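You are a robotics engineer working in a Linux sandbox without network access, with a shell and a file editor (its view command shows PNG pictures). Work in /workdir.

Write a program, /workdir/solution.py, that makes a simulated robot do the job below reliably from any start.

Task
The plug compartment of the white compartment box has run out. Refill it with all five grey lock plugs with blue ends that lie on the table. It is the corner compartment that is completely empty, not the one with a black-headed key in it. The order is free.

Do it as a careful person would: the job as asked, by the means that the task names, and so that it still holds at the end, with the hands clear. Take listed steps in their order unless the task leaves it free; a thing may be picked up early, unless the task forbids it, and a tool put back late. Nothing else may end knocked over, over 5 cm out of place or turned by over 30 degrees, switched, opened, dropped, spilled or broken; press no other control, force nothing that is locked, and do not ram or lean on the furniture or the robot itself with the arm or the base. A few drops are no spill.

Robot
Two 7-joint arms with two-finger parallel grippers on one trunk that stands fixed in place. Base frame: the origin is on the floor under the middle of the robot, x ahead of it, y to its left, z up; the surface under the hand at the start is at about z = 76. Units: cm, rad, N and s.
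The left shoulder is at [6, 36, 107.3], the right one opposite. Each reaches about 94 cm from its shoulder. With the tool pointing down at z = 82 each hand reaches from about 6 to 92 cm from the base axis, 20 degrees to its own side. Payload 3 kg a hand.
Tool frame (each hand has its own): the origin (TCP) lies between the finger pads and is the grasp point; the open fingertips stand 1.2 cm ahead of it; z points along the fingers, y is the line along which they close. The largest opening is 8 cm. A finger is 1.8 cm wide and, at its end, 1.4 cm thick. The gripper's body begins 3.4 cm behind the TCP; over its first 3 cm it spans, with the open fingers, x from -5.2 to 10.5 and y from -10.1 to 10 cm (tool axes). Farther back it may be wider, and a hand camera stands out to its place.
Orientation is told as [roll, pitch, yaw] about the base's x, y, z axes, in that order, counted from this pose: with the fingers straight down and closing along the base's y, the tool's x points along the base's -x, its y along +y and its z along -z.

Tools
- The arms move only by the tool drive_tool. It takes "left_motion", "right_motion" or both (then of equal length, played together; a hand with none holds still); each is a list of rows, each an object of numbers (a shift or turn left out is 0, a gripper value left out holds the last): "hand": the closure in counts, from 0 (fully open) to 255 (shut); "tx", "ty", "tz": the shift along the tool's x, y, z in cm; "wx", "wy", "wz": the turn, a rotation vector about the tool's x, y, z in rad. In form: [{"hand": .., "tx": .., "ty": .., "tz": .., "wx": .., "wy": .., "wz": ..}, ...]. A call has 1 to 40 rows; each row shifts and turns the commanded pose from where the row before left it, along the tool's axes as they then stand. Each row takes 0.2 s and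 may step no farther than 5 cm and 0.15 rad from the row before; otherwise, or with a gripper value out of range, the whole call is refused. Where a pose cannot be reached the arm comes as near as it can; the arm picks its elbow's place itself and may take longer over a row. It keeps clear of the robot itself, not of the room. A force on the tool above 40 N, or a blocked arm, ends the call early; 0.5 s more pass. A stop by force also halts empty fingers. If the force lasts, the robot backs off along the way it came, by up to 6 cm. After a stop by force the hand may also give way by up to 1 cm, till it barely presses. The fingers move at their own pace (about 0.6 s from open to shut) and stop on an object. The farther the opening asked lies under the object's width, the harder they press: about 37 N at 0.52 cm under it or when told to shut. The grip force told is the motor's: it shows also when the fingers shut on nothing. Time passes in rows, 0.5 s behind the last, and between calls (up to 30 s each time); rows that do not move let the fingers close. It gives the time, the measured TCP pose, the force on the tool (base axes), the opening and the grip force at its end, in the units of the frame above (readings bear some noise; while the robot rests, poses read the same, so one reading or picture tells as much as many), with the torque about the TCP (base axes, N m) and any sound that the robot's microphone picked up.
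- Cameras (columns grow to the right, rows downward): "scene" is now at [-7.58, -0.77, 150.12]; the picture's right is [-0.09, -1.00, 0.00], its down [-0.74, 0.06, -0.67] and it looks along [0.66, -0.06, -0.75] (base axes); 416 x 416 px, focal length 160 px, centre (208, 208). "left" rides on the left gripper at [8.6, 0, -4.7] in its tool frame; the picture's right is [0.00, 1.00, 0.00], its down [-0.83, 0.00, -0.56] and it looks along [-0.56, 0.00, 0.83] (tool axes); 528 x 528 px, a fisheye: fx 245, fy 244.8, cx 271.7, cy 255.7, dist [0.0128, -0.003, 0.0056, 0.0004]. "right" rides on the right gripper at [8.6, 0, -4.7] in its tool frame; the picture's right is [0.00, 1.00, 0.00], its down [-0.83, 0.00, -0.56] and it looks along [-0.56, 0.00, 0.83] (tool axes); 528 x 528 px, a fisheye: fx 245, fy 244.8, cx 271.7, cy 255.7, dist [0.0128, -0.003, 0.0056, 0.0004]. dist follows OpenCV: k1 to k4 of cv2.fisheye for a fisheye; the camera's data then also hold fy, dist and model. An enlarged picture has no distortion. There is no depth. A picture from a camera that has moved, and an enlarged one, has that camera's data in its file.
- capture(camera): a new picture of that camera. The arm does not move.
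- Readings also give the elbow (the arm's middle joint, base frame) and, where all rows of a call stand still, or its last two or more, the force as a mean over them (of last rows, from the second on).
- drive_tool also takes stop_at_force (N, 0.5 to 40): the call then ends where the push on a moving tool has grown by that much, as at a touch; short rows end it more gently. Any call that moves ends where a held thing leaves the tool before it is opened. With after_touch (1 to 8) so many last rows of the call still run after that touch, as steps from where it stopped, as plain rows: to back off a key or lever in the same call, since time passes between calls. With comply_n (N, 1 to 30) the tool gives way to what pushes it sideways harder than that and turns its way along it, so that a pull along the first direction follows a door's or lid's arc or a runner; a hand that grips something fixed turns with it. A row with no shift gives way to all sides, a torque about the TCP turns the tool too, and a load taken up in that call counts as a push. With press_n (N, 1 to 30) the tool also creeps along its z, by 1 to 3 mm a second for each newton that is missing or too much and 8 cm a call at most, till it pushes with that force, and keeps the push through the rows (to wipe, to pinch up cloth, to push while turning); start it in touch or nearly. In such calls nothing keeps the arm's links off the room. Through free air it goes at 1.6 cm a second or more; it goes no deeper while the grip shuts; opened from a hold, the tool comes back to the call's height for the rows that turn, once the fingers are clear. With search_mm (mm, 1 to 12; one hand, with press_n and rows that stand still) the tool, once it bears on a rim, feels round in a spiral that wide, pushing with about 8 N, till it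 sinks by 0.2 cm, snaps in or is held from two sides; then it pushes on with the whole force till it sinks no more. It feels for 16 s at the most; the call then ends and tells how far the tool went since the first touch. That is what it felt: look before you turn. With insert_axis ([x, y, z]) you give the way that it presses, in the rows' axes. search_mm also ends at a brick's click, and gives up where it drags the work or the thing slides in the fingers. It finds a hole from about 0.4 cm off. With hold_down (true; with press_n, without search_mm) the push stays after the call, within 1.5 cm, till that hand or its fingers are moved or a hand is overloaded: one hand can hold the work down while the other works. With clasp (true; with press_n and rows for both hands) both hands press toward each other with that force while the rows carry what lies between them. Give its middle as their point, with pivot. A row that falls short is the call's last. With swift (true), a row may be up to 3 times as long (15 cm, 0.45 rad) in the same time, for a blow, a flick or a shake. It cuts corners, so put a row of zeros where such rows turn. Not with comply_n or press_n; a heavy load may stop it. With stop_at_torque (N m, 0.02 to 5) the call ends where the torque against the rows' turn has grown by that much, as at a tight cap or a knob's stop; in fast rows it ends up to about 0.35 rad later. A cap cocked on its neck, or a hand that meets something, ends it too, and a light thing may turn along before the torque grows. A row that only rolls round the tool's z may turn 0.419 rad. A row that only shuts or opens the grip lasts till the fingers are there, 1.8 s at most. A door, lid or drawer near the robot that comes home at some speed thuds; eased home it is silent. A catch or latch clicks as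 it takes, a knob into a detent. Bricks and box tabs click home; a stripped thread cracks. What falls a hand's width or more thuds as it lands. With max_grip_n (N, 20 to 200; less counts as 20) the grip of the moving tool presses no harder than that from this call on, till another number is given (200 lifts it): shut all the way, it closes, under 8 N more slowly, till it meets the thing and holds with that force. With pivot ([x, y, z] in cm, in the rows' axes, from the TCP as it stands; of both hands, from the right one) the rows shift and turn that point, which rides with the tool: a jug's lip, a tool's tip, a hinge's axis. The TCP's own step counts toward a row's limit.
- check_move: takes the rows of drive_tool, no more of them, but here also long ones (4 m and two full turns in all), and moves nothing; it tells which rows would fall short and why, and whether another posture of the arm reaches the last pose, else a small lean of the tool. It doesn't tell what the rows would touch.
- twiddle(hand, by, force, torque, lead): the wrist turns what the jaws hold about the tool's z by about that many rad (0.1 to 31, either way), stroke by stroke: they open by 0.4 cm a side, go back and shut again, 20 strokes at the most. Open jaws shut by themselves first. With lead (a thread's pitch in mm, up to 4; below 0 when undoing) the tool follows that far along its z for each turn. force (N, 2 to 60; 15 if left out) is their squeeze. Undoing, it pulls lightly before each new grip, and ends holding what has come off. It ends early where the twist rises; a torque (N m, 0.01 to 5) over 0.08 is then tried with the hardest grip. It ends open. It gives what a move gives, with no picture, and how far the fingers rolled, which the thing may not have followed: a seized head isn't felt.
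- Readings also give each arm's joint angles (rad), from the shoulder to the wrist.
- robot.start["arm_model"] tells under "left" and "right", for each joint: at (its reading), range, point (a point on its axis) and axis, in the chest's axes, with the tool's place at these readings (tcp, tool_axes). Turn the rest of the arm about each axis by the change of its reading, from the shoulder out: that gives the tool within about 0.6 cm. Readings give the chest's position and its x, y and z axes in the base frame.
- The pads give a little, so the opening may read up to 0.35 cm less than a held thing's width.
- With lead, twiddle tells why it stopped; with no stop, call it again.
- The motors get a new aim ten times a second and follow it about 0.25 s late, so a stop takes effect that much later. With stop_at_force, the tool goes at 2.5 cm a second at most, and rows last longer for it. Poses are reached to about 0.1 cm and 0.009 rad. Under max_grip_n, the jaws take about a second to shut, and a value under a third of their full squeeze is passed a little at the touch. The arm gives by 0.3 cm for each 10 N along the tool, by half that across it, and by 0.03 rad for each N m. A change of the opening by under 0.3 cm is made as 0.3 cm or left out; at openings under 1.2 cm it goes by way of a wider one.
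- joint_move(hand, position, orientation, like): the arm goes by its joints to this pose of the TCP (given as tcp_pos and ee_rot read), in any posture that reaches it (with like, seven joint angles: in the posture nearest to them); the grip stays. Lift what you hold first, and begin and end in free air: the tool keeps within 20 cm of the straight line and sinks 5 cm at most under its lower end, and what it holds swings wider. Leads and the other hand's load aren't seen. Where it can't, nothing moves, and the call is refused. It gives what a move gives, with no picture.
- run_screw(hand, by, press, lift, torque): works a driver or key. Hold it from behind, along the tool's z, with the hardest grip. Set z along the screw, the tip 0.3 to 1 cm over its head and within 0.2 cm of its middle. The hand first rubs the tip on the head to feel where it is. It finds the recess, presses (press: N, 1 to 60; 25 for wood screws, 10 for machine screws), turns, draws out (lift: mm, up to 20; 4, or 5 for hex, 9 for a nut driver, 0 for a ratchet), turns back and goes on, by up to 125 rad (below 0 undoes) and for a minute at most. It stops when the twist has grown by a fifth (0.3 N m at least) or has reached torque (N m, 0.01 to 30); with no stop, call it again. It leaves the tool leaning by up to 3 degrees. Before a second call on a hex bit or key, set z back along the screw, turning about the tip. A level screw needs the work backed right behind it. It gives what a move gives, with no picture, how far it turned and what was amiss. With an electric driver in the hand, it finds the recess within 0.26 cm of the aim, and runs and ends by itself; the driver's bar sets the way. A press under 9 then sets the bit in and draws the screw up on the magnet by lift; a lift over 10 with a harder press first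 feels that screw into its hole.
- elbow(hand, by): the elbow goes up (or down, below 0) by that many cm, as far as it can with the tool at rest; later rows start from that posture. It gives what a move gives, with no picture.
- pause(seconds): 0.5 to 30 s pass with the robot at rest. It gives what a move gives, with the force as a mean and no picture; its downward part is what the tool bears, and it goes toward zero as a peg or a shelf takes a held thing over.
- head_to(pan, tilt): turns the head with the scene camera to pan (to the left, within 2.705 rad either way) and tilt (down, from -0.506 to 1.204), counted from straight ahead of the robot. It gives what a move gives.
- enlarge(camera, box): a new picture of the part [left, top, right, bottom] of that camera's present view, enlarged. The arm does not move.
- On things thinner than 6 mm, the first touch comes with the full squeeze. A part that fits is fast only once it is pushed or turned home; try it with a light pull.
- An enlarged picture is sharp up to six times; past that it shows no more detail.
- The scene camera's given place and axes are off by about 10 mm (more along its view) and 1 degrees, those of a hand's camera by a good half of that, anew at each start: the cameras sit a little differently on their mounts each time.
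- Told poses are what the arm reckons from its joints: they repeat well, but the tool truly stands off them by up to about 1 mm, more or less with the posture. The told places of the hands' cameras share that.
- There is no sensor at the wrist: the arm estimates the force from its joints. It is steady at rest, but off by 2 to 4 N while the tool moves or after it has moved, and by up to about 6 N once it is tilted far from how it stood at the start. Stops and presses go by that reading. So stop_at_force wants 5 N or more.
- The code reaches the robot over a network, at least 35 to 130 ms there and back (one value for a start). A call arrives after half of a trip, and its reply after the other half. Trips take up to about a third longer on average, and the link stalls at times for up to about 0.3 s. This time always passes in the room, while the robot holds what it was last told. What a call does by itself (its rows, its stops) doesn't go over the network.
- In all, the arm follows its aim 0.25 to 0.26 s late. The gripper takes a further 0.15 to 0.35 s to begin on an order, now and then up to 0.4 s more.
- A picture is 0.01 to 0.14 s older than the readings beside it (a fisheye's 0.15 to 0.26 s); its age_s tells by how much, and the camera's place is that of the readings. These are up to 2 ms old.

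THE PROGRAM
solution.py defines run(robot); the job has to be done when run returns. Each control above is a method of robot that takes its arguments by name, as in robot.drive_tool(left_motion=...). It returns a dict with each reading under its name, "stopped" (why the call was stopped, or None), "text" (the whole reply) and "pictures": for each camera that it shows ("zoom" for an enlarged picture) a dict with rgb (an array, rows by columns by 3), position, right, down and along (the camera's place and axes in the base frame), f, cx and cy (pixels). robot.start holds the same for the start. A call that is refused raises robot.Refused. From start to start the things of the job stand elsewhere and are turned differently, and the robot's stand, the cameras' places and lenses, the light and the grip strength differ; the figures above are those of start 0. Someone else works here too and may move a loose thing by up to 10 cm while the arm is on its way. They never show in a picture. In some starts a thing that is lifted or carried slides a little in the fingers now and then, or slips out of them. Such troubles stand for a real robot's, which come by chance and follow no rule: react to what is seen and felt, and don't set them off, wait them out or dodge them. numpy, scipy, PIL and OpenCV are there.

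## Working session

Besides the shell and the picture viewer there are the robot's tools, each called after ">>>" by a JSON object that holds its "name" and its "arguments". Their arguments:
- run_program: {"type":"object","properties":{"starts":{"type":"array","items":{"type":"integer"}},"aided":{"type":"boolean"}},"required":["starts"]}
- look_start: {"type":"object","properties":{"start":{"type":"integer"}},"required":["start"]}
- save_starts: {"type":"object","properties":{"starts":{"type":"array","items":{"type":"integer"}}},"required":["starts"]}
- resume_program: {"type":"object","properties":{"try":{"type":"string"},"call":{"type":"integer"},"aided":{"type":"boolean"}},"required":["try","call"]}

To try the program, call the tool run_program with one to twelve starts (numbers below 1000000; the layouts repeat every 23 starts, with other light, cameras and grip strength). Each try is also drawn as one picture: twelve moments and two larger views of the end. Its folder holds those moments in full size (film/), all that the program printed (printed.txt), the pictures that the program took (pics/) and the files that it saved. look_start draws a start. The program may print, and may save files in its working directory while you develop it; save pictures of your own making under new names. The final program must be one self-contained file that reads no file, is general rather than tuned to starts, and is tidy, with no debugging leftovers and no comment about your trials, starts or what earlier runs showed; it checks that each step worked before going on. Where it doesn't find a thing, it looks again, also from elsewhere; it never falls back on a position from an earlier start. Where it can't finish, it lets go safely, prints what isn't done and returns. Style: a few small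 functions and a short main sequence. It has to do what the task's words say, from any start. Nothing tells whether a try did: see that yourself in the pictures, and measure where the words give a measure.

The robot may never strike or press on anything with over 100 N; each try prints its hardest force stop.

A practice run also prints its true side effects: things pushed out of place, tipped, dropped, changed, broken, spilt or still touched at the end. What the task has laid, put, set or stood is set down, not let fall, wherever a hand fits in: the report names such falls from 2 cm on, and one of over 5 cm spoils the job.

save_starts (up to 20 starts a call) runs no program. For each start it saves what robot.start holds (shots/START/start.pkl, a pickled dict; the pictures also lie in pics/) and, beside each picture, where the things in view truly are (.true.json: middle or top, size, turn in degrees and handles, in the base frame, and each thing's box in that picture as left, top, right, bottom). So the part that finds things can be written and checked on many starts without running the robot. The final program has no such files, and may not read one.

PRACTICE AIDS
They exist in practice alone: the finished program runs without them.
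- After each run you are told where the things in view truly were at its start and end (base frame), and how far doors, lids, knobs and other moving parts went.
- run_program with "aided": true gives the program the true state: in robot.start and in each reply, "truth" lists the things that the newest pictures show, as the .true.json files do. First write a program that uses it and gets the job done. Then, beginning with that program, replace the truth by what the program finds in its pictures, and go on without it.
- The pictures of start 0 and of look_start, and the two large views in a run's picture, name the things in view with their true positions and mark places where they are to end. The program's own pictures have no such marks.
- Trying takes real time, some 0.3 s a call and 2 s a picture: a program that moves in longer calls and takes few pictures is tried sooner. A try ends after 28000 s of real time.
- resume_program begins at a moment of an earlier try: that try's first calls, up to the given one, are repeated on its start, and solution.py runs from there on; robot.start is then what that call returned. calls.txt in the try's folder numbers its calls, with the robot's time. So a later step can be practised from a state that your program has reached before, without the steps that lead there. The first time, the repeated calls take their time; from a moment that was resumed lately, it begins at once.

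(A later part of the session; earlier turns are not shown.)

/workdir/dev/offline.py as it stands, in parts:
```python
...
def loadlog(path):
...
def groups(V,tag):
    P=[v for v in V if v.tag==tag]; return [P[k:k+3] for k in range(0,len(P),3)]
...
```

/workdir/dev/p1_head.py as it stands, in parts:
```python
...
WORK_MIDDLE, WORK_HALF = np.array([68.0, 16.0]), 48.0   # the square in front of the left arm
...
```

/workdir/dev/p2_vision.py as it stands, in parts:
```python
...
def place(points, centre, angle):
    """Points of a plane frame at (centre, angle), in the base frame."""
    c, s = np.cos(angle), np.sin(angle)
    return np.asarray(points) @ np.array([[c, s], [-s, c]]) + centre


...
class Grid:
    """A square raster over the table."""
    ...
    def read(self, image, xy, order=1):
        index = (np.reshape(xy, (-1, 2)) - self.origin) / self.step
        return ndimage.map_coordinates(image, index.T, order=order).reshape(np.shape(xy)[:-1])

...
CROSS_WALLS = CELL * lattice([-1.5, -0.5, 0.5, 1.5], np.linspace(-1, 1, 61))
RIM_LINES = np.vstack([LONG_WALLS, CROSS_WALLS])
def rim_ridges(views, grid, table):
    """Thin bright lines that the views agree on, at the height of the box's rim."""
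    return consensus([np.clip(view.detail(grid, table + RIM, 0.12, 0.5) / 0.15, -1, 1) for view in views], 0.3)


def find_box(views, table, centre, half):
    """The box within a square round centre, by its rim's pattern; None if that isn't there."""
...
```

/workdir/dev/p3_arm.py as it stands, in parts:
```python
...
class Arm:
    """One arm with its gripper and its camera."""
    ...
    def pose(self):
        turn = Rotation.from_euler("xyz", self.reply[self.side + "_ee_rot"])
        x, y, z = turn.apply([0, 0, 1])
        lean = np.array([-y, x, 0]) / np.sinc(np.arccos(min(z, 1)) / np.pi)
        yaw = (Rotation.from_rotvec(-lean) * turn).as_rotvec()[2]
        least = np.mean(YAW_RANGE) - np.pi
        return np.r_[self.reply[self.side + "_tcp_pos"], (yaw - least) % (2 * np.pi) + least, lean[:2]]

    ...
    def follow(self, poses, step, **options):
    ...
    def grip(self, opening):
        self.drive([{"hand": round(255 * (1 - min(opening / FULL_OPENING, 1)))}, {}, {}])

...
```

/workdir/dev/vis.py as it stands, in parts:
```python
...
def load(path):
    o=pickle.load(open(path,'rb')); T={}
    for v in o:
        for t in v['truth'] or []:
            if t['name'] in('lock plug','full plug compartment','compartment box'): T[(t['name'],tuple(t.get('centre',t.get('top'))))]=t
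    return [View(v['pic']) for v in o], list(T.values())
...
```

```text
truly, at the start (base frame, cm): lock plug middle [92.2, 41.2, 76.7], turned -41.0 degrees; full plug compartment top [81.5, 9.8, 76.3], turned 91.0 degrees; lock plug middle [68.3, 18.8, 76.7], turned -33.0 degrees; lock plug middle [48.0, 13.9, 76.7], turned -126.0 degrees; lock plug middle [58.1, 12.5, 76.7], turned 86.0 degrees; lock plug middle [59.8, 0.5, 76.7], turned -106.0 degrees; key pair middle [33.0, 55.1, 76.3], turned 92.0 degrees; lock shell middle [47.5, 65.1, 77.2], turned -80.0 degrees; lock shell middle [47.5, 61.8, 77.2], turned -139.0 degrees; lock shell middle [47.5, 58.5, 77.2], turned -92.0 degrees; lock shell middle [51.0, 65.1, 77.2], turned -82.0 degrees; second key middle [33.9, 49.3, 76.4], turned to 20.0 degrees (shut -150.0, open 150.0); lock shell middle [51.0, 61.8, 77.2], turned 135.0 degrees; lock shell middle [51.0, 58.5, 77.2], turned 102.0 degrees; parts tray middle [55.0, 78.0, 77.7], turned 93.0 degrees; parts tray middle [55.0, 92.5, 77.7], turned 90.0 degrees
truly, at the end (base frame, cm): lock plug middle [82.7, 11.6, 77.0], turned 60.0 degrees; full plug compartment top [81.5, 9.8, 76.3], turned 91.0 degrees; lock plug middle [84.5, 9.7, 77.0], turned -14.0 degrees; lock plug middle [80.9, 11.7, 77.0], turned -102.0 degrees; lock plug middle [78.9, 9.8, 77.0], turned 0.0 degrees; lock plug middle [81.2, 7.7, 77.0], turned -74.0 degrees; compartment box middle [77.1, 0.7, 78.4], turned 91.0 degrees; high-window wafer middle [80.9, -7.5, 76.4], turned 17.0 degrees; key middle [63.2, 12.5, 76.3], turned -102.0 degrees; raised-window wafer middle [79.6, -8.4, 76.4], turned 53.0 degrees; key middle [84.8, -8.0, 76.6], turned 90.0 degrees; key pair middle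 [75.5, 28.3, 76.4], turned -4.0 degrees; key ring middle [72.2, 29.4, 76.4], turned to -39.6 degrees (shut -150.0, open 150.0); second key middle [76.4, 32.9, 76.9], turned to 51.1 degrees (shut -150.0, open 150.0); key middle [75.4, 32.6, 76.3], turned -173.0 degrees; second key middle [70.2, 30.4, 76.3], turned to 32.5 degrees (shut -150.0, open 150.0)
truly, parts that move: second key turns from -150 (shut) to 150 (open) degrees: 20 at the start, 9 to 51.1 on the way, 51.1 at the end; second key turns from -150 (shut) to 150 (open) degrees: -3.5 at the start, -3.5 to -3.5 on the way, -3.5 at the end; second key turns from -150 (shut) to 150 (open) degrees: -14 at the start, -14 to -14 on the way, -14 at the end; second key turns from -150 (shut) to 150 (open) degrees: 3.8 at the start, 3.8 to 3.8 on the way, 3.8 at the end; second key turns from -150 (shut) to 150 (open) degrees: 52.3 at the start, 52.3 to 52.3 on the way, 52.3 at the end; second key turns from -150 (shut) to 150 (open) degrees: 39.9 at the start, 39.9 to 39.9 on the way, 39.9 at the end; second key turns from -150 (shut) to 150 (open) degrees: -2.8 at the start, -2.8 to -2.8 on the way, -2.8 at the end; second key turns from -150 (shut) to 150 (open) degrees: 1.8 at the start, 1.8 to 1.8 on the way, 1.8 at the end
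S 80/97 [ 0.17  0.27 -1.37] tab 76.07 box0.68 full [0.74 0.92 0.12 0.86] cell [81.52  9.84] heads [91.  42.1 77. ] [60.1  1.9 76.9] [67.  19.6 77. ] [58. 11. 77.] [48.8 15.1 77. ]
P 117/131 [92.04 41.31 76.74] 142 q [77.66 -3.29 -0.05 -0.36] 3.2 c2.4 hov0.8/1.2 e0.07 w 1.34 
  D [0.47 1.51] [78.22 -2.07  0.18 -0.1 ] c-0.1 d0.2 rim0.67 left-0.05 True
P 186/209 [59.77  0.51 76.74] 74 q [77.67 -1.85  0.   -0.  ] 2.7 c0.1 hov1.0/1.3 e0.04 w 1.12 
  D [-0.46 -2.01] [77.98 -1.29 -0.07 -0.02] c-0.3 d0.0 rim0.62 left0.12 True
P 259/307 [68.24 18.87 76.74] 146 q [77.51 -3.73 -0.06 -0.09] 2.7 c0.2 hov0.7/1.3 e0.12 w 1.12 
  D [2.5  0.05] [77.98 -3.38 -0.03 -0.14] c1.1 d0.2 rim0.68 left-0.12 True
P 326/386 [58.05 12.58 76.74] 266 q [77.67 -1.64  0.   -0.  ] 2.7 c0.1 hov0.5/1.3 e0.07 w 1.12 
  D [-2.5  -0.05] [77.87 -3.12  0.   -0.  ] c1.4 d-0.1 rim0.54 left0.12 True
P 394/468 [47.94 13.99 76.74] 53 q [77.42 -2.21  0.   -0.  ] 2.7 c0.0 hov1.0/1.4 e0.09 w 1.12 
  D [-0.54  1.99] [77.67 -1.81  0.   -0.  ] c2.0 d-0.0 rim0.56 left1.23 True
S 491/595 [ 0.17  0.27 -1.37] tab 76.07 box0.65 full [0.74 0.92 0.12 0.86] cell [81.48  9.88] heads
Done: all 5 plugs are in the compartment.

start 39: the program ran to its end; ended at 493 s after 213 calls; force stops 0; side effects: none; picture: runs/012_start39/film.png
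truly, at the start (base frame, cm): lock plug middle [87.3, 20.9, 76.7], turned -172.0 degrees; full plug compartment top [81.5, 4.8, 76.3], turned 91.0 degrees; lock plug middle [69.9, 20.4, 76.7], turned 179.0 degrees; lock plug middle [52.5, 14.5, 76.7], turned -44.0 degrees; lock plug middle [63.9, 1.3, 76.7], turned 140.0 degrees; lock plug middle [52.7, 6.6, 76.7], turned 130.0 degrees; key ring middle [53.0, 32.5, 76.4], turned to 30.3 degrees (shut -150.0, open 150.0); second key middle [51.8, 30.4, 76.4], turned to 5.3 degrees (shut -150.0, open 150.0); second key middle [55.9, 32.8, 77.2], turned to -37.2 degrees (shut -150.0, open 150.0); key pair middle [55.7, 34.6, 76.5], turned 28.0 degrees; key ring middle [57.7, 31.5, 77.6], turned to 30.6 degrees (shut -150.0, open 150.0); second key middle [56.7, 29.3, 77.3], turned to 52.3 degrees (shut -150.0, open 150.0); second key middle [55.4, 31.4, 76.3], turned to -49.4 degrees (shut -150.0, open 150.0); key middle [57.1, 39.2, 76.3], turned 24.0 degrees; key pair middle [60.4, 29.3, 78.2], turned -49.0 degrees; second key middle [56.9, 41.5, 76.6], turned to -3.5 degrees (shut -150.0, open 150.0)
truly, at the end (base frame, cm): lock plug middle [80.5, 5.5, 77.0], turned -152.0 degrees; full plug compartment top [81.5, 4.8, 76.3], turned 91.0 degrees; lock plug middle [83.9, 5.1, 77.0], turned -163.0 degrees; lock plug middle [80.6, 7.2, 77.5], turned 95.0 degrees; lock plug middle [81.7, 2.3, 77.0], turned -74.0 degrees; lock plug middle [79.1, 3.7, 77.3], turned -157.0 degrees; high-window wafer middle [87.1, 8.2, 76.3], turned 89.0 degrees; high-window wafer middle [86.9, 9.1, 76.2], turned -75.0 degrees; high-window wafer middle [88.2, 8.1, 76.4], turned -32.0 degrees; high-window wafer middle [87.7, 7.4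, 76.1], turned 1.0 degrees; compartment box middle [77.1, -4.3, 78.4], turned 91.0 degrees; high-window wafer middle [89.0, 6.6, 76.3], turned -119.0 degrees; high-window wafer middle [88.3, 9.3, 76.5], turned -92.0 degrees; high-window wafer middle [88.9, 7.4, 76.3], turned -135.0 degrees; high-window wafer middle [87.8, 9.7, 76.2], turned -52.0 degrees; high-window wafer middle [89.8, 6.3, 76.2], turned -135.0 degrees
truly, parts that move: key ring turns from -150 (shut) to 150 (open) degrees: 30.3 at the start, 30.3 to 30.3 on the way, 30.3 at the end; second key turns from -150 (shut) to 150 (open) degrees: 5.3 at the start, 5.3 to 5.3 on the way, 5.3 at the end; second key turns from -150 (shut) to 150 (open) degrees: -37.2 at the start, -37.2 to -37.2 on the way, -37.2 at the end; key ring turns from -150 (shut) to 150 (open) degrees: 30.6 at the start, 30.6 to 30.6 on the way, 30.6 at the end; second key turns from -150 (shut) to 150 (open) degrees: 52.3 at the start, 52.3 to 52.3 on the way, 52.3 at the end; second key turns from -150 (shut) to 150 (open) degrees: -49.4 at the start, -49.4 to -49.4 on the way, -49.4 at the end; second key turns from -150 (shut) to 150 (open) degrees: -3.5 at the start, -3.5 to -3.5 on the way, -3.5 at the end; key ring turns from -150 (shut) to 150 (open) degrees: -37.9 at the start, -40.8 to 30.6 on the way, -39.6 at the end
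S 78/95 [-0.05  0.33 -0.24] tab 76.01 box0.69 full [0.77 0.99 0.17 0.91] cell [81.44  4.78] heads [88.7 21.  76.8] [64.9  0.3 77. ] [71.2 20.3 76.8] [53.5  5.4 76.9] [51.3 15.4 76.8]
P 114/140 [87.19 20.83 76.68] 9 q [77.52 -2.99  0.03 -0.21] 2.7 c0.2 hov1.0/1.3 e0.21 w 1.12 
  D [-1.01  0.48] [77.92 -2.6   0.07 -0.12] c-0.1 d0.1 rim0.21 left0.21 True
P 179/227 [63.77  1.26 76.68] 320 q [77.61 -3.58 -0.    0.  ] 2.7 c0.4 hov0.8/1.0 e0.10 w 1.12 
  D [ 0.04 -2.  ] [78.29 -1.29 -0.27 -0.08] c0.4 d0.4 rim0.39 left0.09 True
P 253/330 [69.8  20.36 76.68] 0 q [77.47 -3.14 -0.    0.1 ] 2.7 c0.1 hov0.9/1.3 e0.09 w 1.15 
  D [2.   0.04] [78.29 -2.86  0.08 -0.27] c1.0 d0.6 rim0.50 left0.07 True
P 321/405 [52.58  6.56 76.68] 310 q [77.36 -0.87  0.    0.  ] 2.7 c0.0 hov0.6/1.4 e0.04 w 1.15 
  D [-2.5  -0.05] [77.61  0.02  0.    0.  ] c1.7 d-0.1 rim0.25 left1.17 True
P 392/497 [52.38 14.44 76.68] 136 q [77.36 -3.91 -0.    0.  ] 2.7 c0.0 hov0.5/1.2 e0.02 w 1.15 
  D [-0.54  1.99] [77.92 -1.55 -0.14 -0.  ] c2.6 d0.3 rim0.47 left1.29 True
S 493/635 [-0.05  0.33 -0.24] tab 76.01 box0.74 full [0.77 0.99 0.17 0.91] cell [81.47  4.76] heads
Done: all 5 plugs are in the compartment.

start 40: the program ran to its end; ended at 463 s after 210 calls; force stops 0; side effects: none; picture: runs/012_start40/film.png
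truly, at the start (base frame, cm): lock plug middle [90.8, 16.3, 76.7], turned 104.0 degrees; full plug compartment top [81.5, -0.2, 76.3], turned 91.0 degrees; lock plug middle [78.2, 12.5, 76.7], turned 91.0 degrees; lock plug middle [83.2, 17.0, 76.7], turned 95.0 degrees; lock plug middle [51.2, -9.6, 76.7], turned 173.0 degrees; lock plug middle [57.4, 4.7, 76.7], turned -53.0 degrees; key pair middle [62.4, 26.4, 79.4], turned 172.0 degrees; second key middle [67.5, 27.6, 79.4], turned to 47.5 degrees (shut -150.0, open 150.0); second key middle [64.6, 28.7, 78.7], turned to 37.5 degrees (shut -150.0, open 150.0); key ring middle [65.9, 25.8, 78.8], turned to -6.8 degrees (shut -150.0, open 150.0); key pair middle [66.5, 27.0, 78.9], turned -111.0 degrees; key pair middle [60.4, 24.3, 78.2], turned -49.0 degrees; key pair middle [68.7, 33.3, 79.0], turned 83.0 degrees; second key middle [64.8, 30.5, 78.0], turned to -44.7 degrees (shut -150.0, open 150.0); second key middle [68.2, 25.6, 78.4], turned to 19.4 degrees (shut -150.0, open 150.0); key pair middle [65.9, 25.5, 77.6], turned -46.0 degrees
truly, at the end (base frame, cm): lock plug middle [82.0, -0.5, 77.0], turned 58.0 degrees; full plug compartment top [81.5, -0.2, 76.3], turned 91.0 degrees; lock plug middle [84.5, -0.8, 77.0], turned -24.0 degrees; lock plug middle [78.9, -0.1, 77.0], turned -176.0 degrees; lock plug middle [78.7, -1.7, 77.0], turned -171.0 degrees; lock plug middle [81.1, 1.4, 77.0], turned -85.0 degrees; compartment box middle [77.1, -9.3, 78.4], turned 91.0 degrees; key middle [63.2, 2.5, 76.3], turned -102.0 degrees; key pair middle [75.5, 18.4, 76.4], turned -4.0 degrees; raised-window wafer middle [79.6, -18.4, 76.4], turned 53.0 degrees; key ring middle [72.2, 19.4, 76.4],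 turned to -39.6 degrees (shut -150.0, open 150.0); key middle [84.8, -18.0, 76.6], turned 90.0 degrees; second key middle [70.2, 20.5, 76.3], turned to 32.5 degrees (shut -150.0, open 150.0); second key middle [76.4, 23.0, 76.9], turned to 51.1 degrees (shut -150.0, open 150.0); second key middle [69.0, 20.5, 76.9], turned to 24.1 degrees (shut -150.0, open 150.0); key middle [75.4, 22.6, 76.3], turned -173.0 degrees
truly, parts that move: second key turns from -150 (shut) to 150 (open) degrees: 47.5 at the start, 47.5 to 47.5 on the way, 47.5 at the end; second key turns from -150 (shut) to 150 (open) degrees: 37.5 at the start, 37.5 to 37.5 on the way, 37.5 at the end; key ring turns from -150 (shut) to 150 (open) degrees: -6.8 at the start, -42 to 23.6 on the way, -39.6 at the end; second key turns from -150 (shut) to 150 (open) degrees: -44.7 at the start, -44.7 to -44.7 on the way, -44.7 at the end; second key turns from -150 (shut) to 150 (open) degrees: 19.4 at the start, 19.4 to 19.4 on the way, 19.4 at the end; second key turns from -150 (shut) to 150 (open) degrees: 52.3 at the start, 52.3 to 52.3 on the way, 52.3 at the end; key ring turns from -150 (shut) to 150 (open) degrees: 30.6 at the start, 30.6 to 30.6 on the way, 30.6 at the end; key ring turns from -150 (shut) to 150 (open) degrees: 0.6 at the start, 0.6 to 0.6 on the way, 0.6 at the end
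S 78/96 [-0.21 -0.26 -0.04] tab 76.03 box0.67 full [0.66 1.03 0.17 0.97] cell [81.47 -0.13] heads [91.  14.8 77. ] [83.1 15.5 77. ] [78.1 11.  76.9] [52.6 -9.6 76.8] [56.5  5.9 76.7]
P 111/127 [90.7  16.22 76.7 ] 283 q [77.67 -3.09  0.03 -0.52] 4.7 c1.5 hov0.9/1.1 e0.07 w 3.26 
  D [ 0.51 -0.49] [78.53 -3.9  -0.19 -0.2 ] c0.8 d0.6 rim0.73 left0.17 True
P 175/199 [83.1  16.95 76.7 ] 276 q [77.38 -1.47  0.    0.  ] 2.7 c0.0 hov0.6/1.5 e0.17 w 1.12 
  D [-2.5  -0.05] [77.94  0.02  0.   -0.14] c2.0 d0.3 rim0.48 left-0.02 True
P 238/290 [78.1  12.46 76.7 ] 272 q [77.38 -1.54  0.    0.  ] 2.7 c0.0 hov0.5/1.2 e0.13 w 1.14 
  D [2.   0.04] [78.52 -3.38 -0.08 -0.34] c2.8 d0.9 rim0.69 left0.73 True
P 299/368 [51.14 -9.56 76.7 ] 353 q [77.49 -3.27 -0.01 -0.1 ] 2.7 c0.1 hov0.9/1.5 e0.11 w 1.12 
  D [-2.5  -0.05] [77.94 -3.12  0.   -0.14] c2.7 d0.2 rim0.52 left1.33 True
P 365/458 [57.31  4.77 76.7 ] 127 q [77.38 -0.93  0.    0.  ] 2.7 c0.0 hov1.0/1.4 e0.05 w 1.12 
  D [-0.55  1.99] [78.19 -1.55 -0.42 -0.01] c3.0 d0.6 rim0.52 left0.24 True
S 462/585 [-0.21 -0.26 -0.04] tab 76.03 box0.49 full [0.66 1.03 0.17 0.97] cell [81.45  0.11] heads
Done: all 5 plugs are in the compartment.

start 45: the program ran to its end; ended at 736 s after 370 calls; force stops 0; side effects: none; picture: runs/012_start45/film.png
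truly, at the start (base frame, cm): full plug compartment top [81.5, 9.8, 76.3], turned 91.0 degrees; lock plug middle [93.3, 29.0, 76.7], turned 151.0 degrees; lock plug middle [83.1, 21.7, 76.7], turned 163.0 degrees; lock plug middle [55.3, -7.0, 76.7], turned 104.0 degrees; lock plug middle [45.6, 20.1, 76.7], turned 101.0 degrees; key pair middle [62.4, 36.4, 79.4], turned 172.0 degrees; key pair middle [60.4, 34.3, 78.2], turned -49.0 degrees; key ring middle [57.7, 36.5, 77.6], turned to 30.6 degrees (shut -150.0, open 150.0); second key middle [56.6, 34.3, 77.3], turned to 52.3 degrees (shut -150.0, open 150.0); second key middle [55.9, 37.8, 77.2], turned to -37.2 degrees (shut -150.0, open 150.0); key ring middle [65.9, 35.8, 78.8], turned to -6.8 degrees (shut -150.0, open 150.0); key middle [58.9, 34.5, 77.5], turned -149.0 degrees; second key middle [64.6, 38.7, 78.7], turned to 37.5 degrees (shut -150.0, open 150.0); key ring middle [58.7, 34.6, 76.9], turned to 0.6 degrees (shut -150.0, open 150.0); key pair middle [62.5, 35.9, 77.6], turned 106.0 degrees; second key middle [67.5, 37.6, 79.4], turned to 47.5 degrees (shut -150.0, open 150.0)
truly, at the end (base frame, cm): lock plug middle [90.0, 3.3, 76.7], turned -84.0 degrees; full plug compartment top [81.5, 9.8, 76.3], turned 91.0 degrees; lock plug middle [78.6, 8.4, 77.0], turned -130.0 degrees; lock plug middle [81.0, 11.7, 77.0], turned -104.0 degrees; lock plug middle [81.3, 7.7, 77.0], turned 107.0 degrees; lock plug middle [83.7, 10.1, 77.0], turned -178.0 degrees; compartment box middle [77.1, 0.7, 78.4], turned 91.0 degrees; high-window wafer middle [87.1, 13.2, 76.3], turned 89.0 degrees; high-window wafer middle [87.7, 12.4, 76.1], turned 1.0 degrees; high-window wafer middle [89.0, 11.6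, 76.3], turned -119.0 degrees; high-window wafer middle [88.2, 13.1, 76.4], turned -32.0 degrees; high-window wafer middle [88.9, 12.4, 76.3], turned -135.0 degrees; high-window wafer middle [86.9, 14.1, 76.2], turned -75.0 degrees; high-window wafer middle [89.8, 11.3, 76.2], turned -135.0 degrees; high-window wafer middle [88.9, 13.0, 76.3], turned 127.0 degrees; high-window wafer middle [88.3, 14.3, 76.5], turned -92.0 degrees
truly, parts that move: key ring turns from -150 (shut) to 150 (open) degrees: 30.6 at the start, 30.6 to 30.6 on the way, 30.6 at the end; second key turns from -150 (shut) to 150 (open) degrees: 52.3 at the start, 52.3 to 52.3 on the way, 52.3 at the end; second key turns from -150 (shut) to 150 (open) degrees: -37.2 at the start, -37.2 to -37.2 on the way, -37.2 at the end; key ring turns from -150 (shut) to 150 (open) degrees: -6.8 at the start, -6.8 to -6.8 on the way, -6.8 at the end; second key turns from -150 (shut) to 150 (open) degrees: 37.5 at the start, 37.5 to 37.5 on the way, 37.5 at the end; key ring turns from -150 (shut) to 150 (open) degrees: 0.6 at the start, 0.6 to 0.6 on the way, 0.6 at the end; second key turns from -150 (shut) to 150 (open) degrees: 47.5 at the start, 47.5 to 47.5 on the way, 47.5 at the end; key ring turns from -150 (shut) to 150 (open) degrees: -37.9 at the start, -37.9 to -37.9 on the way, -37.9 at the end
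S 77/110 [-0.35  0.38  0.3 ] tab 76.04 box0.68 full [0.86 1.05 0.15 1.01] cell [81.6   9.85] heads [89.8  4.9 77. ] [94.6 28.3 77.1] [84.5 21.3 76.8] [55.8 -8.5 77. ] [46.  18.7 76.9]
The step 'transfer' failed: the hand cannot get at this plug.
P 112/148 [93.42 29.14 76.71] 327 q [78.26 -3.72 -0.54 -0.58] 2.0 c10.3 hov0.8/0.6 e3.28 w 2.02 TROUBLE
The step 'transfer' failed: the plug was not gripped.
P 149/183 [83.13 21.76 76.71] 342 q [77.64 -3.46 -0.    0.  ] 2.7 c0.4 hov1.0/1.3 e0.09 w 1.1 
  D [-0.54  1.99] [77.84 -1.81  0.   -0.  ] c-0.7 d-0.1 rim0.63 left0.06 True
P 218/281 [55.37 -7.04 76.71] 283 q [77.39 -1.34  0.    0.  ] 2.7 c0.0 hov0.6/1.3 e0.12 w 1.12 
  D [-0.46 -2.01] [77.79 -1.29 -0.07 -0.02] c-0.3 d0.1 rim0.49 left0.01 True
P 287/358 [45.6  20.14 76.71] 282 q [77.39 -1.36  0.    0.  ] 2.7 c0.0 hov0.5/1.5 e0.08 w 1.12 
  D [2.   0.04] [77.95  0.02  0.   -0.14] c0.0 d0.3 rim0.19 left-0.09 True
S 381/466 [-0.35  0.38  0.3 ] tab 76.04 box0.66 full [0.86 1.05 0.15 1.01] cell [81.6   9.87] heads [89.8  4.8 77. ] [94.6 28.3 77. ]
The step 'transfer' failed: the hand cannot get at this plug.
P 420/507 [93.31 29.02 76.71] 333 q [78.36 -3.09  0.18 -0.67] 3.2 c13.2 hov0.9/0.9 e0.04 w 1.21 
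  D [-1.5  -0.03] [78.8  -2.6   0.16 -0.07] c2.0 d0.7 rim0.31 left0.20 True
S 512/629 [-0.35  0.38  0.3 ] tab 76.04 box0.69 full [0.86 1.05 0.15 1.01] cell [81.62  9.91] heads [89.8  4.8 77. ]
The step 'transfer' failed: the hand cannot get at this plug.
S 580/727 [-0.35  0.38  0.3 ] tab 76.04 box0.70 full [0.86 1.05 0.15 1.01] cell [81.61  9.87] heads [89.8  4.8 77. ]
The step 'transfer' failed: the hand cannot get at this plug.
S 652/825 [-0.35  0.38  0.3 ] tab 76.04 box0.70 full [0.86 1.05 0.15 1.01] cell [81.61  9.9 ] heads [89.8  4.8 76.9]
The step 'transfer' failed: the hand cannot get at this plug.
S 723/940 [-0.35  0.38  0.3 ] tab 76.04 box0.67 full [0.86 1.05 0.15 1.01] cell [81.61  9.91] heads [89.8  4.8 77. ]
The step 'transfer' failed: the hand cannot get at this plug.
Not done: 4 of 5 plugs were set down; the last survey still showed plugs near [[90.0, 5.0]]
```

```bash
cd /workdir/dev; sed -n 26,32p ../runs/012_start28/calls.txt; cat p1_head.py p2_vision.py p3_arm.py > ../solution.py; cat >> ../solution.py <<'EOF'
def run(robot):
    arm = Arm(robot, 'left'); p = arm.pose; print(np.round(p, 2))
    for opening in (8, 0):
      arm.grip(opening)
      for step in (0.35, 0.14, 0.07, 0.035):
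        out = []
        for k in range(6):
            q = p.copy(); q[2] = 77.9 + 0.037 * k
            arm.follow([q], 1.0)
            q[2] = 76.7
            arm.follow([q], step, stop_at_force=6)
            s = arm.reply['stopped'] or ''
            out.append(('40N' if '40 N' in s else 'ok' if s else 'none') + ' %.2f' % arm.pose[2])
        print(opening, step, out)
    q[2] = 85; arm.follow([q], 1.5)
    print(arm.reply['text'])
EOF
```

```text
26 43.5 s drive_tool
27 43.6 s capture
28 53.5 s drive_tool
29 58.7 s drive_tool
30 60.0 s drive_tool
31 63.0 s drive_tool
32 68.7 s drive_tool
```

>>> {"name": "resume_program", "arguments": {"try": "012_start28", "call": 28}}

```text
start 28: the program ran to its end; ended at 290 s after 99 calls; force stops 3, the hardest at 40 N; side effects: none; picture: runs/013_start28/film.png
truly, at the start (base frame, cm): lock plug middle [92.2, 35.2, 76.7], turned -103.0 degrees; full plug compartment top [81.5, 9.8, 76.3], turned 91.0 degrees; lock plug middle [54.2, 21.6, 76.7], turned -18.0 degrees; lock plug middle [59.3, 9.5, 76.7], turned 161.0 degrees; lock plug middle [56.9, -7.6, 76.7], turned -53.0 degrees; lock plug middle [62.4, -5.7, 76.7], turned 148.0 degrees; lock shell middle [47.5, 65.1, 77.2], turned -80.0 degrees; key pair middle [33.0, 55.1, 76.3], turned 92.0 degrees; lock shell middle [47.5, 61.8, 77.2], turned -139.0 degrees; lock shell middle [47.5, 58.5, 77.2], turned -92.0 degrees; lock shell middle [51.0, 65.1, 77.2], turned -82.0 degrees; lock shell middle [51.0, 61.8, 77.2], turned 135.0 degrees; second key middle [33.9, 49.3, 76.4], turned to 20.0 degrees (shut -150.0, open 150.0); lock shell middle [51.0, 58.5, 77.2], turned 102.0 degrees; parts tray middle [55.0, 78.0, 77.7], turned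 93.0 degrees; key middle [55.8, 49.4, 76.9], turned -149.0 degrees
truly, at the end (base frame, cm): lock plug middle [92.2, 35.2, 76.7], turned -103.0 degrees; full plug compartment top [81.5, 9.8, 76.3], turned 91.0 degrees; lock plug middle [54.2, 21.6, 76.7], turned -18.0 degrees; lock plug middle [59.3, 9.5, 76.7], turned 161.0 degrees; lock plug middle [56.9, -7.6, 76.7], turned -53.0 degrees; lock plug middle [62.4, -5.7, 76.7], turned 148.0 degrees; key middle [63.2, 12.5, 76.3], turned -102.0 degrees; key middle [56.9, 28.3, 76.3], turned 117.0 degrees; key middle [61.0, 29.4, 77.0], turned 156.0 degrees; key pair middle [57.7, 31.1, 76.3], turned -62.0 degrees; second key middle [51.8, 35.4, 76.4], turned to 5.3 degrees (shut -150.0, open 150.0); second key middle [56.7, 34.2, 77.3], turned to 52.3 degrees (shut -150.0, open 150.0); second key middle [64.0, 28.8, 76.3], turned to -2.8 degrees (shut -150.0, open 150.0); key pair middle [59.9, 33.0, 76.4], turned 121.0 degrees; second key middle [64.5, 30.4, 77.5], turned to 39.9 degrees (shut -150.0, open 150.0); second key middle [55.5, 36.4, 76.3], turned to -49.4 degrees (shut -150.0, open 150.0)
truly, parts that move: second key turns from -150 (shut) to 150 (open) degrees: 20 at the start, -2.8 to 20 on the way, -2.8 at the end; second key turns from -150 (shut) to 150 (open) degrees: -3.5 at the start, -3.5 to -3.5 on the way, -3.5 at the end; second key turns from -150 (shut) to 150 (open) degrees: -14 at the start, -14 to -14 on the way, -14 at the end; second key turns from -150 (shut) to 150 (open) degrees: 3.8 at the start, 3.8 to 3.8 on the way, 3.8 at the end; second key turns from -150 (shut) to 150 (open) degrees: 52.3 at the start, 52.3 to 52.3 on the way, 52.3 at the end; second key turns from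 -150 (shut) to 150 (open) degrees: 39.9 at the start, 39.9 to 39.9 on the way, 39.9 at the end; second key turns from -150 (shut) to 150 (open) degrees: -2.8 at the start, -2.8 to -2.8 on the way, -2.8 at the end; second key turns from -150 (shut) to 150 (open) degrees: 1.8 at the start, 1.8 to 1.8 on the way, 1.8 at the end
[46.48 11.61 80.24  0.   -0.    0.  ]
8 0.35 ['ok 77.23', 'ok 77.24', 'ok 77.25', '40N 77.24', 'ok 77.24', 'ok 77.24']
8 0.14 ['ok 77.24', 'ok 77.25', 'ok 77.24', 'ok 77.25', 'ok 77.26', 'ok 77.26']
8 0.07 ['ok 77.25', 'ok 77.23', 'ok 77.24', 'ok 77.23', 'ok 77.23', 'ok 77.25']
8 0.035 ['ok 77.25', 'ok 77.26', 'ok 77.24', 'ok 77.24', 'ok 77.24', 'ok 77.23']
0 0.35 ['ok 77.24', 'ok 77.24', 'ok 77.24', 'ok 77.26', 'ok 77.26', '40N 77.25']
0 0.14 ['ok 77.24', 'ok 77.25', 'ok 77.24', 'ok 77.25', 'ok 77.25', 'ok 77.26']
0 0.07 ['ok 77.24', 'ok 77.24', 'ok 77.22', 'ok 77.24', 'ok 77.26', 'ok 77.22']
0 0.035 ['ok 77.23', 'ok 77.26', 'ok 77.23', '40N 77.23', 'ok 77.24', 'ok 77.24']
clock: 289.6
left_tcp_pos: [46.52, 11.64, 84.97]
left_ee_rot: [0.0, 0.002, 0.005]
left_ft_force: [-0.6, 0.4, 0.3]
left_mean force: [-0.6, 0.35, 0.36]
left_ft_torque: [-0.04, -0.13, 0.04]
left_gripper_width: 0.0
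left_finger_force: 0.0
left_joint angles: [-1.4, -0.508, 2.025, 2.435, 0.824, 0.641, -0.03]
left_elbow: [10.1, 16.5, 133.09]
right_tcp_pos: [37.94, -54.94, 108.0]
right_ee_rot: [0.0, 0.0, 0.0]
right_ft_force: [-1.8, -0.2, 0.0]
right_mean force: [-1.84, -0.15, -0.11]
right_ft_torque: [-0.07, -0.25, 0.07]
right_gripper_width: 8.0
right_finger_force: 0.0
right_joint angles: [-0.047, -0.616, -0.442, 2.583, -0.276, 1.143, -0.3]
right_elbow: [-6.31, -38.91, 137.41]
left joints allow a turn about the tool's z of: [4.014, -2.269]
chest position: [-0.0, -0.01, 107.29]
chest axes: [[1.0, 0.0, 0.0], [0.0, 1.0, 0.0], [0.0, 0.0, 1.0]]
head pan, tilt: [0.194, 0.597]
stops so far: 3, the hardest at 40 N
```

```bash
cd /workdir/dev; cat > t9.py <<'EOF'
from t6 import *
import offline
for d in sys.argv[1:]:
    st=int(d.split('start')[1]); V,Sv=loadlog(d+'/log.pkl')
    b=find_box(Sv,76.0,WORK_MIDDLE,WORK_HALF); out=[]
    for g in groups(V,'box'):
        c=find_box(g,76.0,b.centre,30); out.append('%.2f:%.2f,%.2f,%.1f'%(find_box.dbg,*(c.centre-b.centre),(np.degrees(c.angle)-91+90)%180-90))
    print(st,b.centre,' '.join(out))
EOF
python3 t9.py ../runs/012_start40 ../runs/012_start46 ../runs/010_start32 ../runs/010_start37
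```

```text
cal 2479 1406 [-0.21 -0.28 -0.01] [-0.05  0.01 -0.06] 1.6434900760650635
40 [76.82 -9.15] 0.67:0.08,-0.06,0.3 0.66:0.10,-0.02,0.2 0.66:0.08,-0.06,0.3 0.66:0.08,-0.03,0.2 0.65:0.08,-0.05,0.3 0.66:0.08,-0.03,0.2 0.49:0.08,0.18,0.3
cal 2372 1346 [ 0.23 -0.32  0.21] [-0.48  0.1   0.37] 1.5738520622253418
46 [76.85 -4.13] 0.60:0.10,-0.01,0.1 0.57:0.10,-0.00,0.2 0.58:0.10,0.03,0.2 0.52:0.09,0.03,0.1 0.57:0.10,-0.00,0.1 0.59:0.11,0.07,0.2 0.56:0.09,-0.03,0.1 0.57:0.11,-0.02,0.2
cal 2270 1418 [-0.17  0.06 -0.79] [ 0.06  0.42 -0.4 ] 1.551438570022583
32 [81.83  0.63] 0.70:0.10,0.02,0.2 0.71:0.11,0.03,0.2 0.70:0.10,0.02,0.2 0.69:0.11,0.02,0.2 0.70:0.10,0.03,0.2 0.76:0.09,0.03,0.1 0.74:0.10,0.04,0.2 0.73:0.11,0.05,0.2 0.69:0.10,0.05,0.2 0.69:0.09,0.03,0.2
cal 1679 1048 [-0.73  0.38  0.77] [ 0.06 -0.71  0.46] 1.4745197296142578
37 [82.03  5.87] 0.65:0.05,0.03,0.4 0.66:0.04,0.03,0.3 0.64:0.04,0.03,0.3 0.62:0.02,0.04,0.3 0.64:0.03,0.05,0.3 0.74:0.03,0.05,0.3 0.62:0.02,0.04,0.3 0.61:0.04,0.03,0.4
```

```bash
cd /workdir/dev; python3 - <<'EOF'
from t6 import *
V,Sv=loadlog('../runs/012_start40/log.pkl')
G=groups(V,'box'); b=find_box(G[-2],76.0,np.array([77.,-9.]),30)
for g in G[-2:]:
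    grid=Grid(b.centre,30,0.15); R=rim_ridges(g,grid,76.0)
    print(np.array([grid.read(R,place(RIM_LINES,b.centre+[0,dy],b.angle)).mean() for dy in np.arange(-0.4,0.5,0.1)]))
    for v in g:
        R=rim_ridges([v],grid,76.0)
        print('   ',np.array(v.rd['left_tcp_pos']),v.picture.get('age_s'),np.array([grid.read(R,place(CROSS_WALLS,b.centre+[0,dy],b.angle)).mean() for dy in np.arange(-0.4,0.5,0.1)]))
EOF
```

```text
[0.26 0.36 0.49 0.61 0.66 0.61 0.52 0.43 0.36]
    [79.99  0.69 95.02] 0.21 [-0.06  0.09  0.28  0.51  0.64  0.54  0.36  0.18  0.04]
    [79.95  0.59 95.06] 0.226 [-0.18 -0.03  0.18  0.39  0.56  0.61  0.57  0.49  0.36]
    [79.92  0.59 95.03] 0.219 [-0.06  0.21  0.52  0.69  0.66  0.48  0.25  0.05 -0.09]
[0.19 0.21 0.25 0.31 0.38 0.44 0.49 0.46 0.43]
    [80.02  0.76 95.01] 0.225 [-0.1  -0.02  0.07  0.27  0.52  0.6   0.47  0.32  0.19]
    [80.02  0.74 95.01] 0.228 [-0.34 -0.34 -0.25 -0.09  0.05  0.23  0.48  0.61  0.63]
    [80.05  0.84 95.04] 0.231 [-0.01  0.02  0.04  0.05  0.07  0.18  0.28  0.23  0.21]
```

```bash
cd /workdir/dev; python3 - <<'EOF'
from t6 import *
V,Sv=loadlog('../runs/012_start40/log.pkl')
G=groups(V,'box')
for g in G[-2:]:
    for v in g: print(v.rd['clock'],np.array(v.rd['left_ee_rot']),np.array(v.rd['left_joint angles']),v.picture['position'],v.rd['left_ft_force'])
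im=np.vstack([np.hstack([v.picture['rgb'] for v in g]) for g in G[-2:]])
cv2.imwrite('/tmp/a.png',im[...,::-1])
EOF
```

```text
397.0 [-0.12 -0.26  0.01] [ 0.09  0.96  0.58  1.12 -0.57  0.92  0.68] [70.43  1.17 97.36] [0.0, -0.1, 1.4]
400.8 [ 0.25 -0.12 -1.59] [ 0.    1.04  0.78  1.08 -0.77  1.   -0.82] [78.88  9.65 98.59] [-0.5, -0.2, 0.8]
404.7 [ 0.12  0.26 -3.12] [-0.06  1.1   0.93  1.08 -0.94  1.04 -2.33] [ 87.     1.29 101.73] [0.0, -2.2, -0.8]
454.8 [ 0.12  0.25 -3.12] [-2.31 -0.99  2.49  1.1   0.64  0.95 -2.96] [ 87.11   1.49 101.67] [-0.7, -1.1, 1.8]
458.7 [ 0.25 -0.12 -1.59] [-2.21 -1.07  2.27  1.08  0.87  1.03 -1.46] [78.95  9.85 98.5 ] [-0.2, -1.0, 1.8]
462.5 [-0.12 -0.26  0.02] [-2.15 -1.16  2.1   1.07  1.05  1.09  0.07] [70.52  1.22 97.39] [-0.5, -0.6, 2.8]
```

View /tmp/a.png

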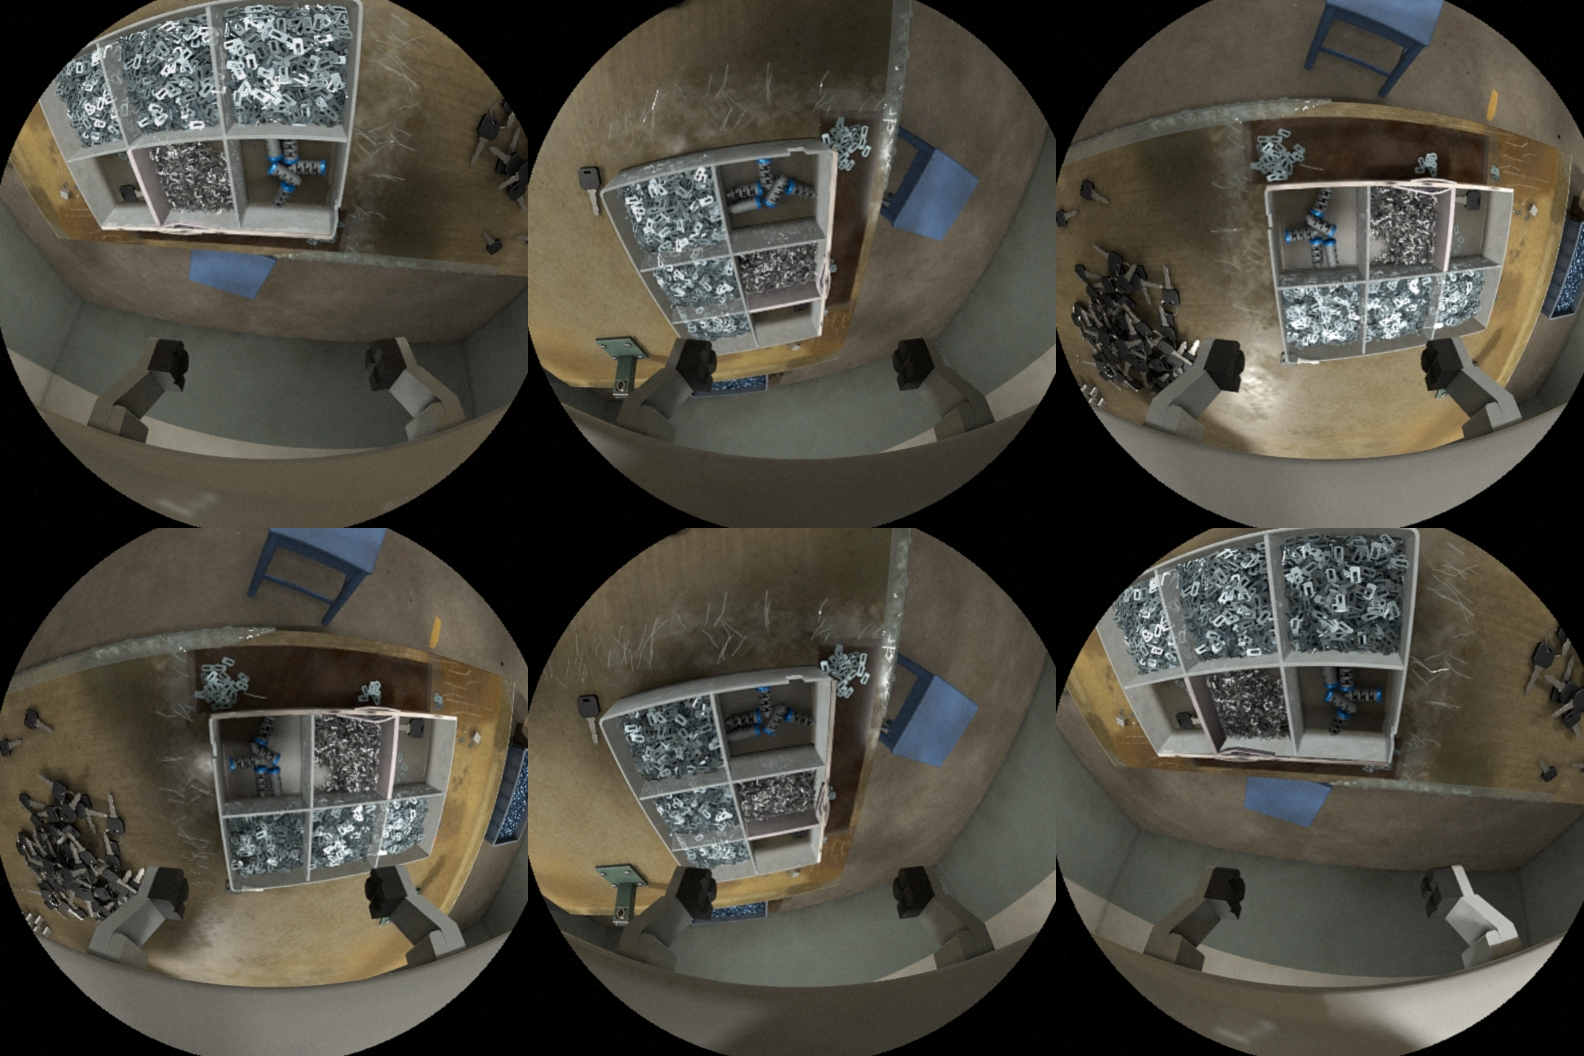

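```bash
cd /workdir/dev; python3 - <<'EOF'
import pickle,glob,numpy as np
np.set_printoptions(suppress=True,linewidth=200,precision=2)
st=pickle.load(open('../shots/0/start.pkl','rb')); m=st['arm_model']['left']
J=m['joints'] if isinstance(m,dict) and 'joints' in m else m
R=np.array([j['range'] for j in J]); print(R.T)
for f in sorted(glob.glob('../runs/0[01][0-9]_start*/log.pkl')):
    if f[8:11] not in('009','010','012'): continue
    o=pickle.load(open(f,'rb'))
    q=np.array([e['rd']['left_joint angles'] for e in o])
    marg=np.minimum(q-R[:,0],R[:,1]-q).min(0)
    flip=''.join('F' if a[0]<-1.6 and a[1]<0 else '.' for a in q)
    print(f[8:19],marg,flip)
EOF
```

```text
Traceback (most recent call last):
  File "<stdin>", line 5, in <module>
TypeError: string indices must be integers, not 'str'
```

```bash
cd /workdir/dev; python3 - <<'EOF'
import pickle,glob,numpy as np
np.set_printoptions(suppress=True,linewidth=200,precision=2)
st=pickle.load(open('../shots/0/start.pkl','rb')); m=st['arm_model']['left']
print({k:(type(v),len(v)) for k,v in m.items()})
J=m['joints']; 
R=np.array([j['range'] for j in (J.values() if isinstance(J,dict) else J)]); print(R.T)
for f in sorted(glob.glob('../runs/0[01][0-9]_start*/log.pkl')):
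    if f[8:11] not in('009','010','012'): continue
    o=pickle.load(open(f,'rb'))
    q=np.array([e['rd']['left_joint angles'] for e in o])
    marg=np.minimum(q-R[:,0],R[:,1]-q).min(0)
    flip=''.join('F' if a[0]<-1.6 and a[1]<0 else '.' for a in q)
    print(f[8:19],marg,flip)
EOF
```

```text
{'at': (<class 'list'>, 7), 'range': (<class 'list'>, 7), 'point': (<class 'list'>, 7), 'axis': (<class 'list'>, 7), 'slides': (<class 'list'>, 7), 'tcp': (<class 'list'>, 3), 'tool_axes': (<class 'list'>, 3)}Traceback (most recent call last):
  File "<stdin>", line 5, in <module>
KeyError: 'joints'
```

```bash
cd /workdir/dev; cat > t10.py <<'EOF'
import pickle,glob,numpy as np,sys
np.set_printoptions(suppress=True,linewidth=200,precision=2)
st=pickle.load(open('../shots/0/start.pkl','rb')); m=st['arm_model']['left']
R=np.array(m['range']); print(R.T)
for f in sorted(glob.glob('../runs/0[0-9][0-9]_start*/log.pkl')):
    if f[8:11] not in sys.argv[1:]: continue
    o=pickle.load(open(f,'rb'))
    q=np.array([e['rd']['left_joint angles'] for e in o])
    marg=np.minimum(q-R[:,0],R[:,1]-q).min(0)
    flip=''.join('F' if a[0]<-1.6 and a[1]<0 else '.' for a in q)
    print(f[8:19],marg,flip)
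EOF
python3 t10.py 009 010 012
```

```text
[[-2.86 -1.73 -2.86  0.1  -2.86 -0.58 -3.65]
 [ 2.86  1.73  2.86  3.04  2.86  3.12  2.08]]
009_start25 [1.79 0.33 1.3  0.67 1.84 1.36 0.58] ...........................................................................
009_start27 [1.85 0.41 1.42 0.68 1.9  1.3  0.6 ] ........................................................................
009_start29 [0.63 0.37 0.44 0.27 1.78 1.2  0.6 ] ........................................................................
009_start30 [0.06 0.35 0.42 0.67 1.49 1.33 0.09] ...........................................................................FFFFFFFFF.FFF
009_start31 [1.43 0.41 1.29 0.55 1.67 1.19 0.59] ........................................................................
009_start47 [0.06 0.35 0.49 0.67 1.7  1.25 0.09] ...........................................................FFFFFFFFF.FFF
010_start32 [1.91 0.32 1.5  0.69 1.86 1.24 0.43] .................................................................................
010_start34 [1.9  0.44 1.54 0.4  1.78 1.18 0.32] ........................................................................
010_start35 [0.62 0.4  0.53 0.34 1.9  0.98 0.59] ........................................................................
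010_start37 [0.97 0.29 1.04 0.62 1.63 1.24 0.21] ...........................................................................
010_start41 [0.06 0.47 0.46 0.7  1.69 1.29 0.09] ...........................................................FFFFFFFFF.FFF
010_start42 [1.81 0.43 1.32 0.69 1.69 1.19 0.58] ...........................................................................
010_start43 [1.79 0.4  1.28 0.65 1.91 1.31 0.59] ........................................................................
010_start44 [1.81 0.41 1.31 0.65 1.89 1.24 0.59] ........................................................................
012_start26 [1.8  0.41 1.34 0.65 1.65 1.14 0.61] ........................................................................
012_start28 [0.05 0.34 0.41 0.62 1.49 1.19 0.09] ..........................................................FFFFFFFFFF.FFF
012_start33 [0.07 0.33 0.42 0.66 1.65 1.2  0.08] ..........................................................FFFFFFFFFF.FFF
012_start36 [0.08 0.37 0.47 0.66 1.76 1.4  0.08] ...........................................................FFFFFFFFF.FFF
012_start38 [0.07 0.34 0.44 0.59 1.69 1.3  0.09] ..........................................................FFFFFFFFFF.FFF
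012_start39 [0.05 0.39 0.49 0.64 1.73 1.24 0.09] ...........................................................FFFFFFFFF.FFF
012_start40 [0.05 0.31 0.37 0.67 1.58 1.26 0.1 ] ...........................................................FFFFFFFFF.FFF
012_start45 [0.07 0.25 0.49 0.44 1.45 0.88 0.01] ..................................................FFFFFFFFF.FFFFFFFFFFFFFFF..FFFFFFF.F.FFFFFFF..FFFFFFF.F.FFFFFFF..FFFFFFF.F.FFFFFFF..FFFFFFF.F.FFFFFF
012_start46 [1.77 0.36 1.3  0.69 1.79 1.26 0.59] ...........................................................................
```

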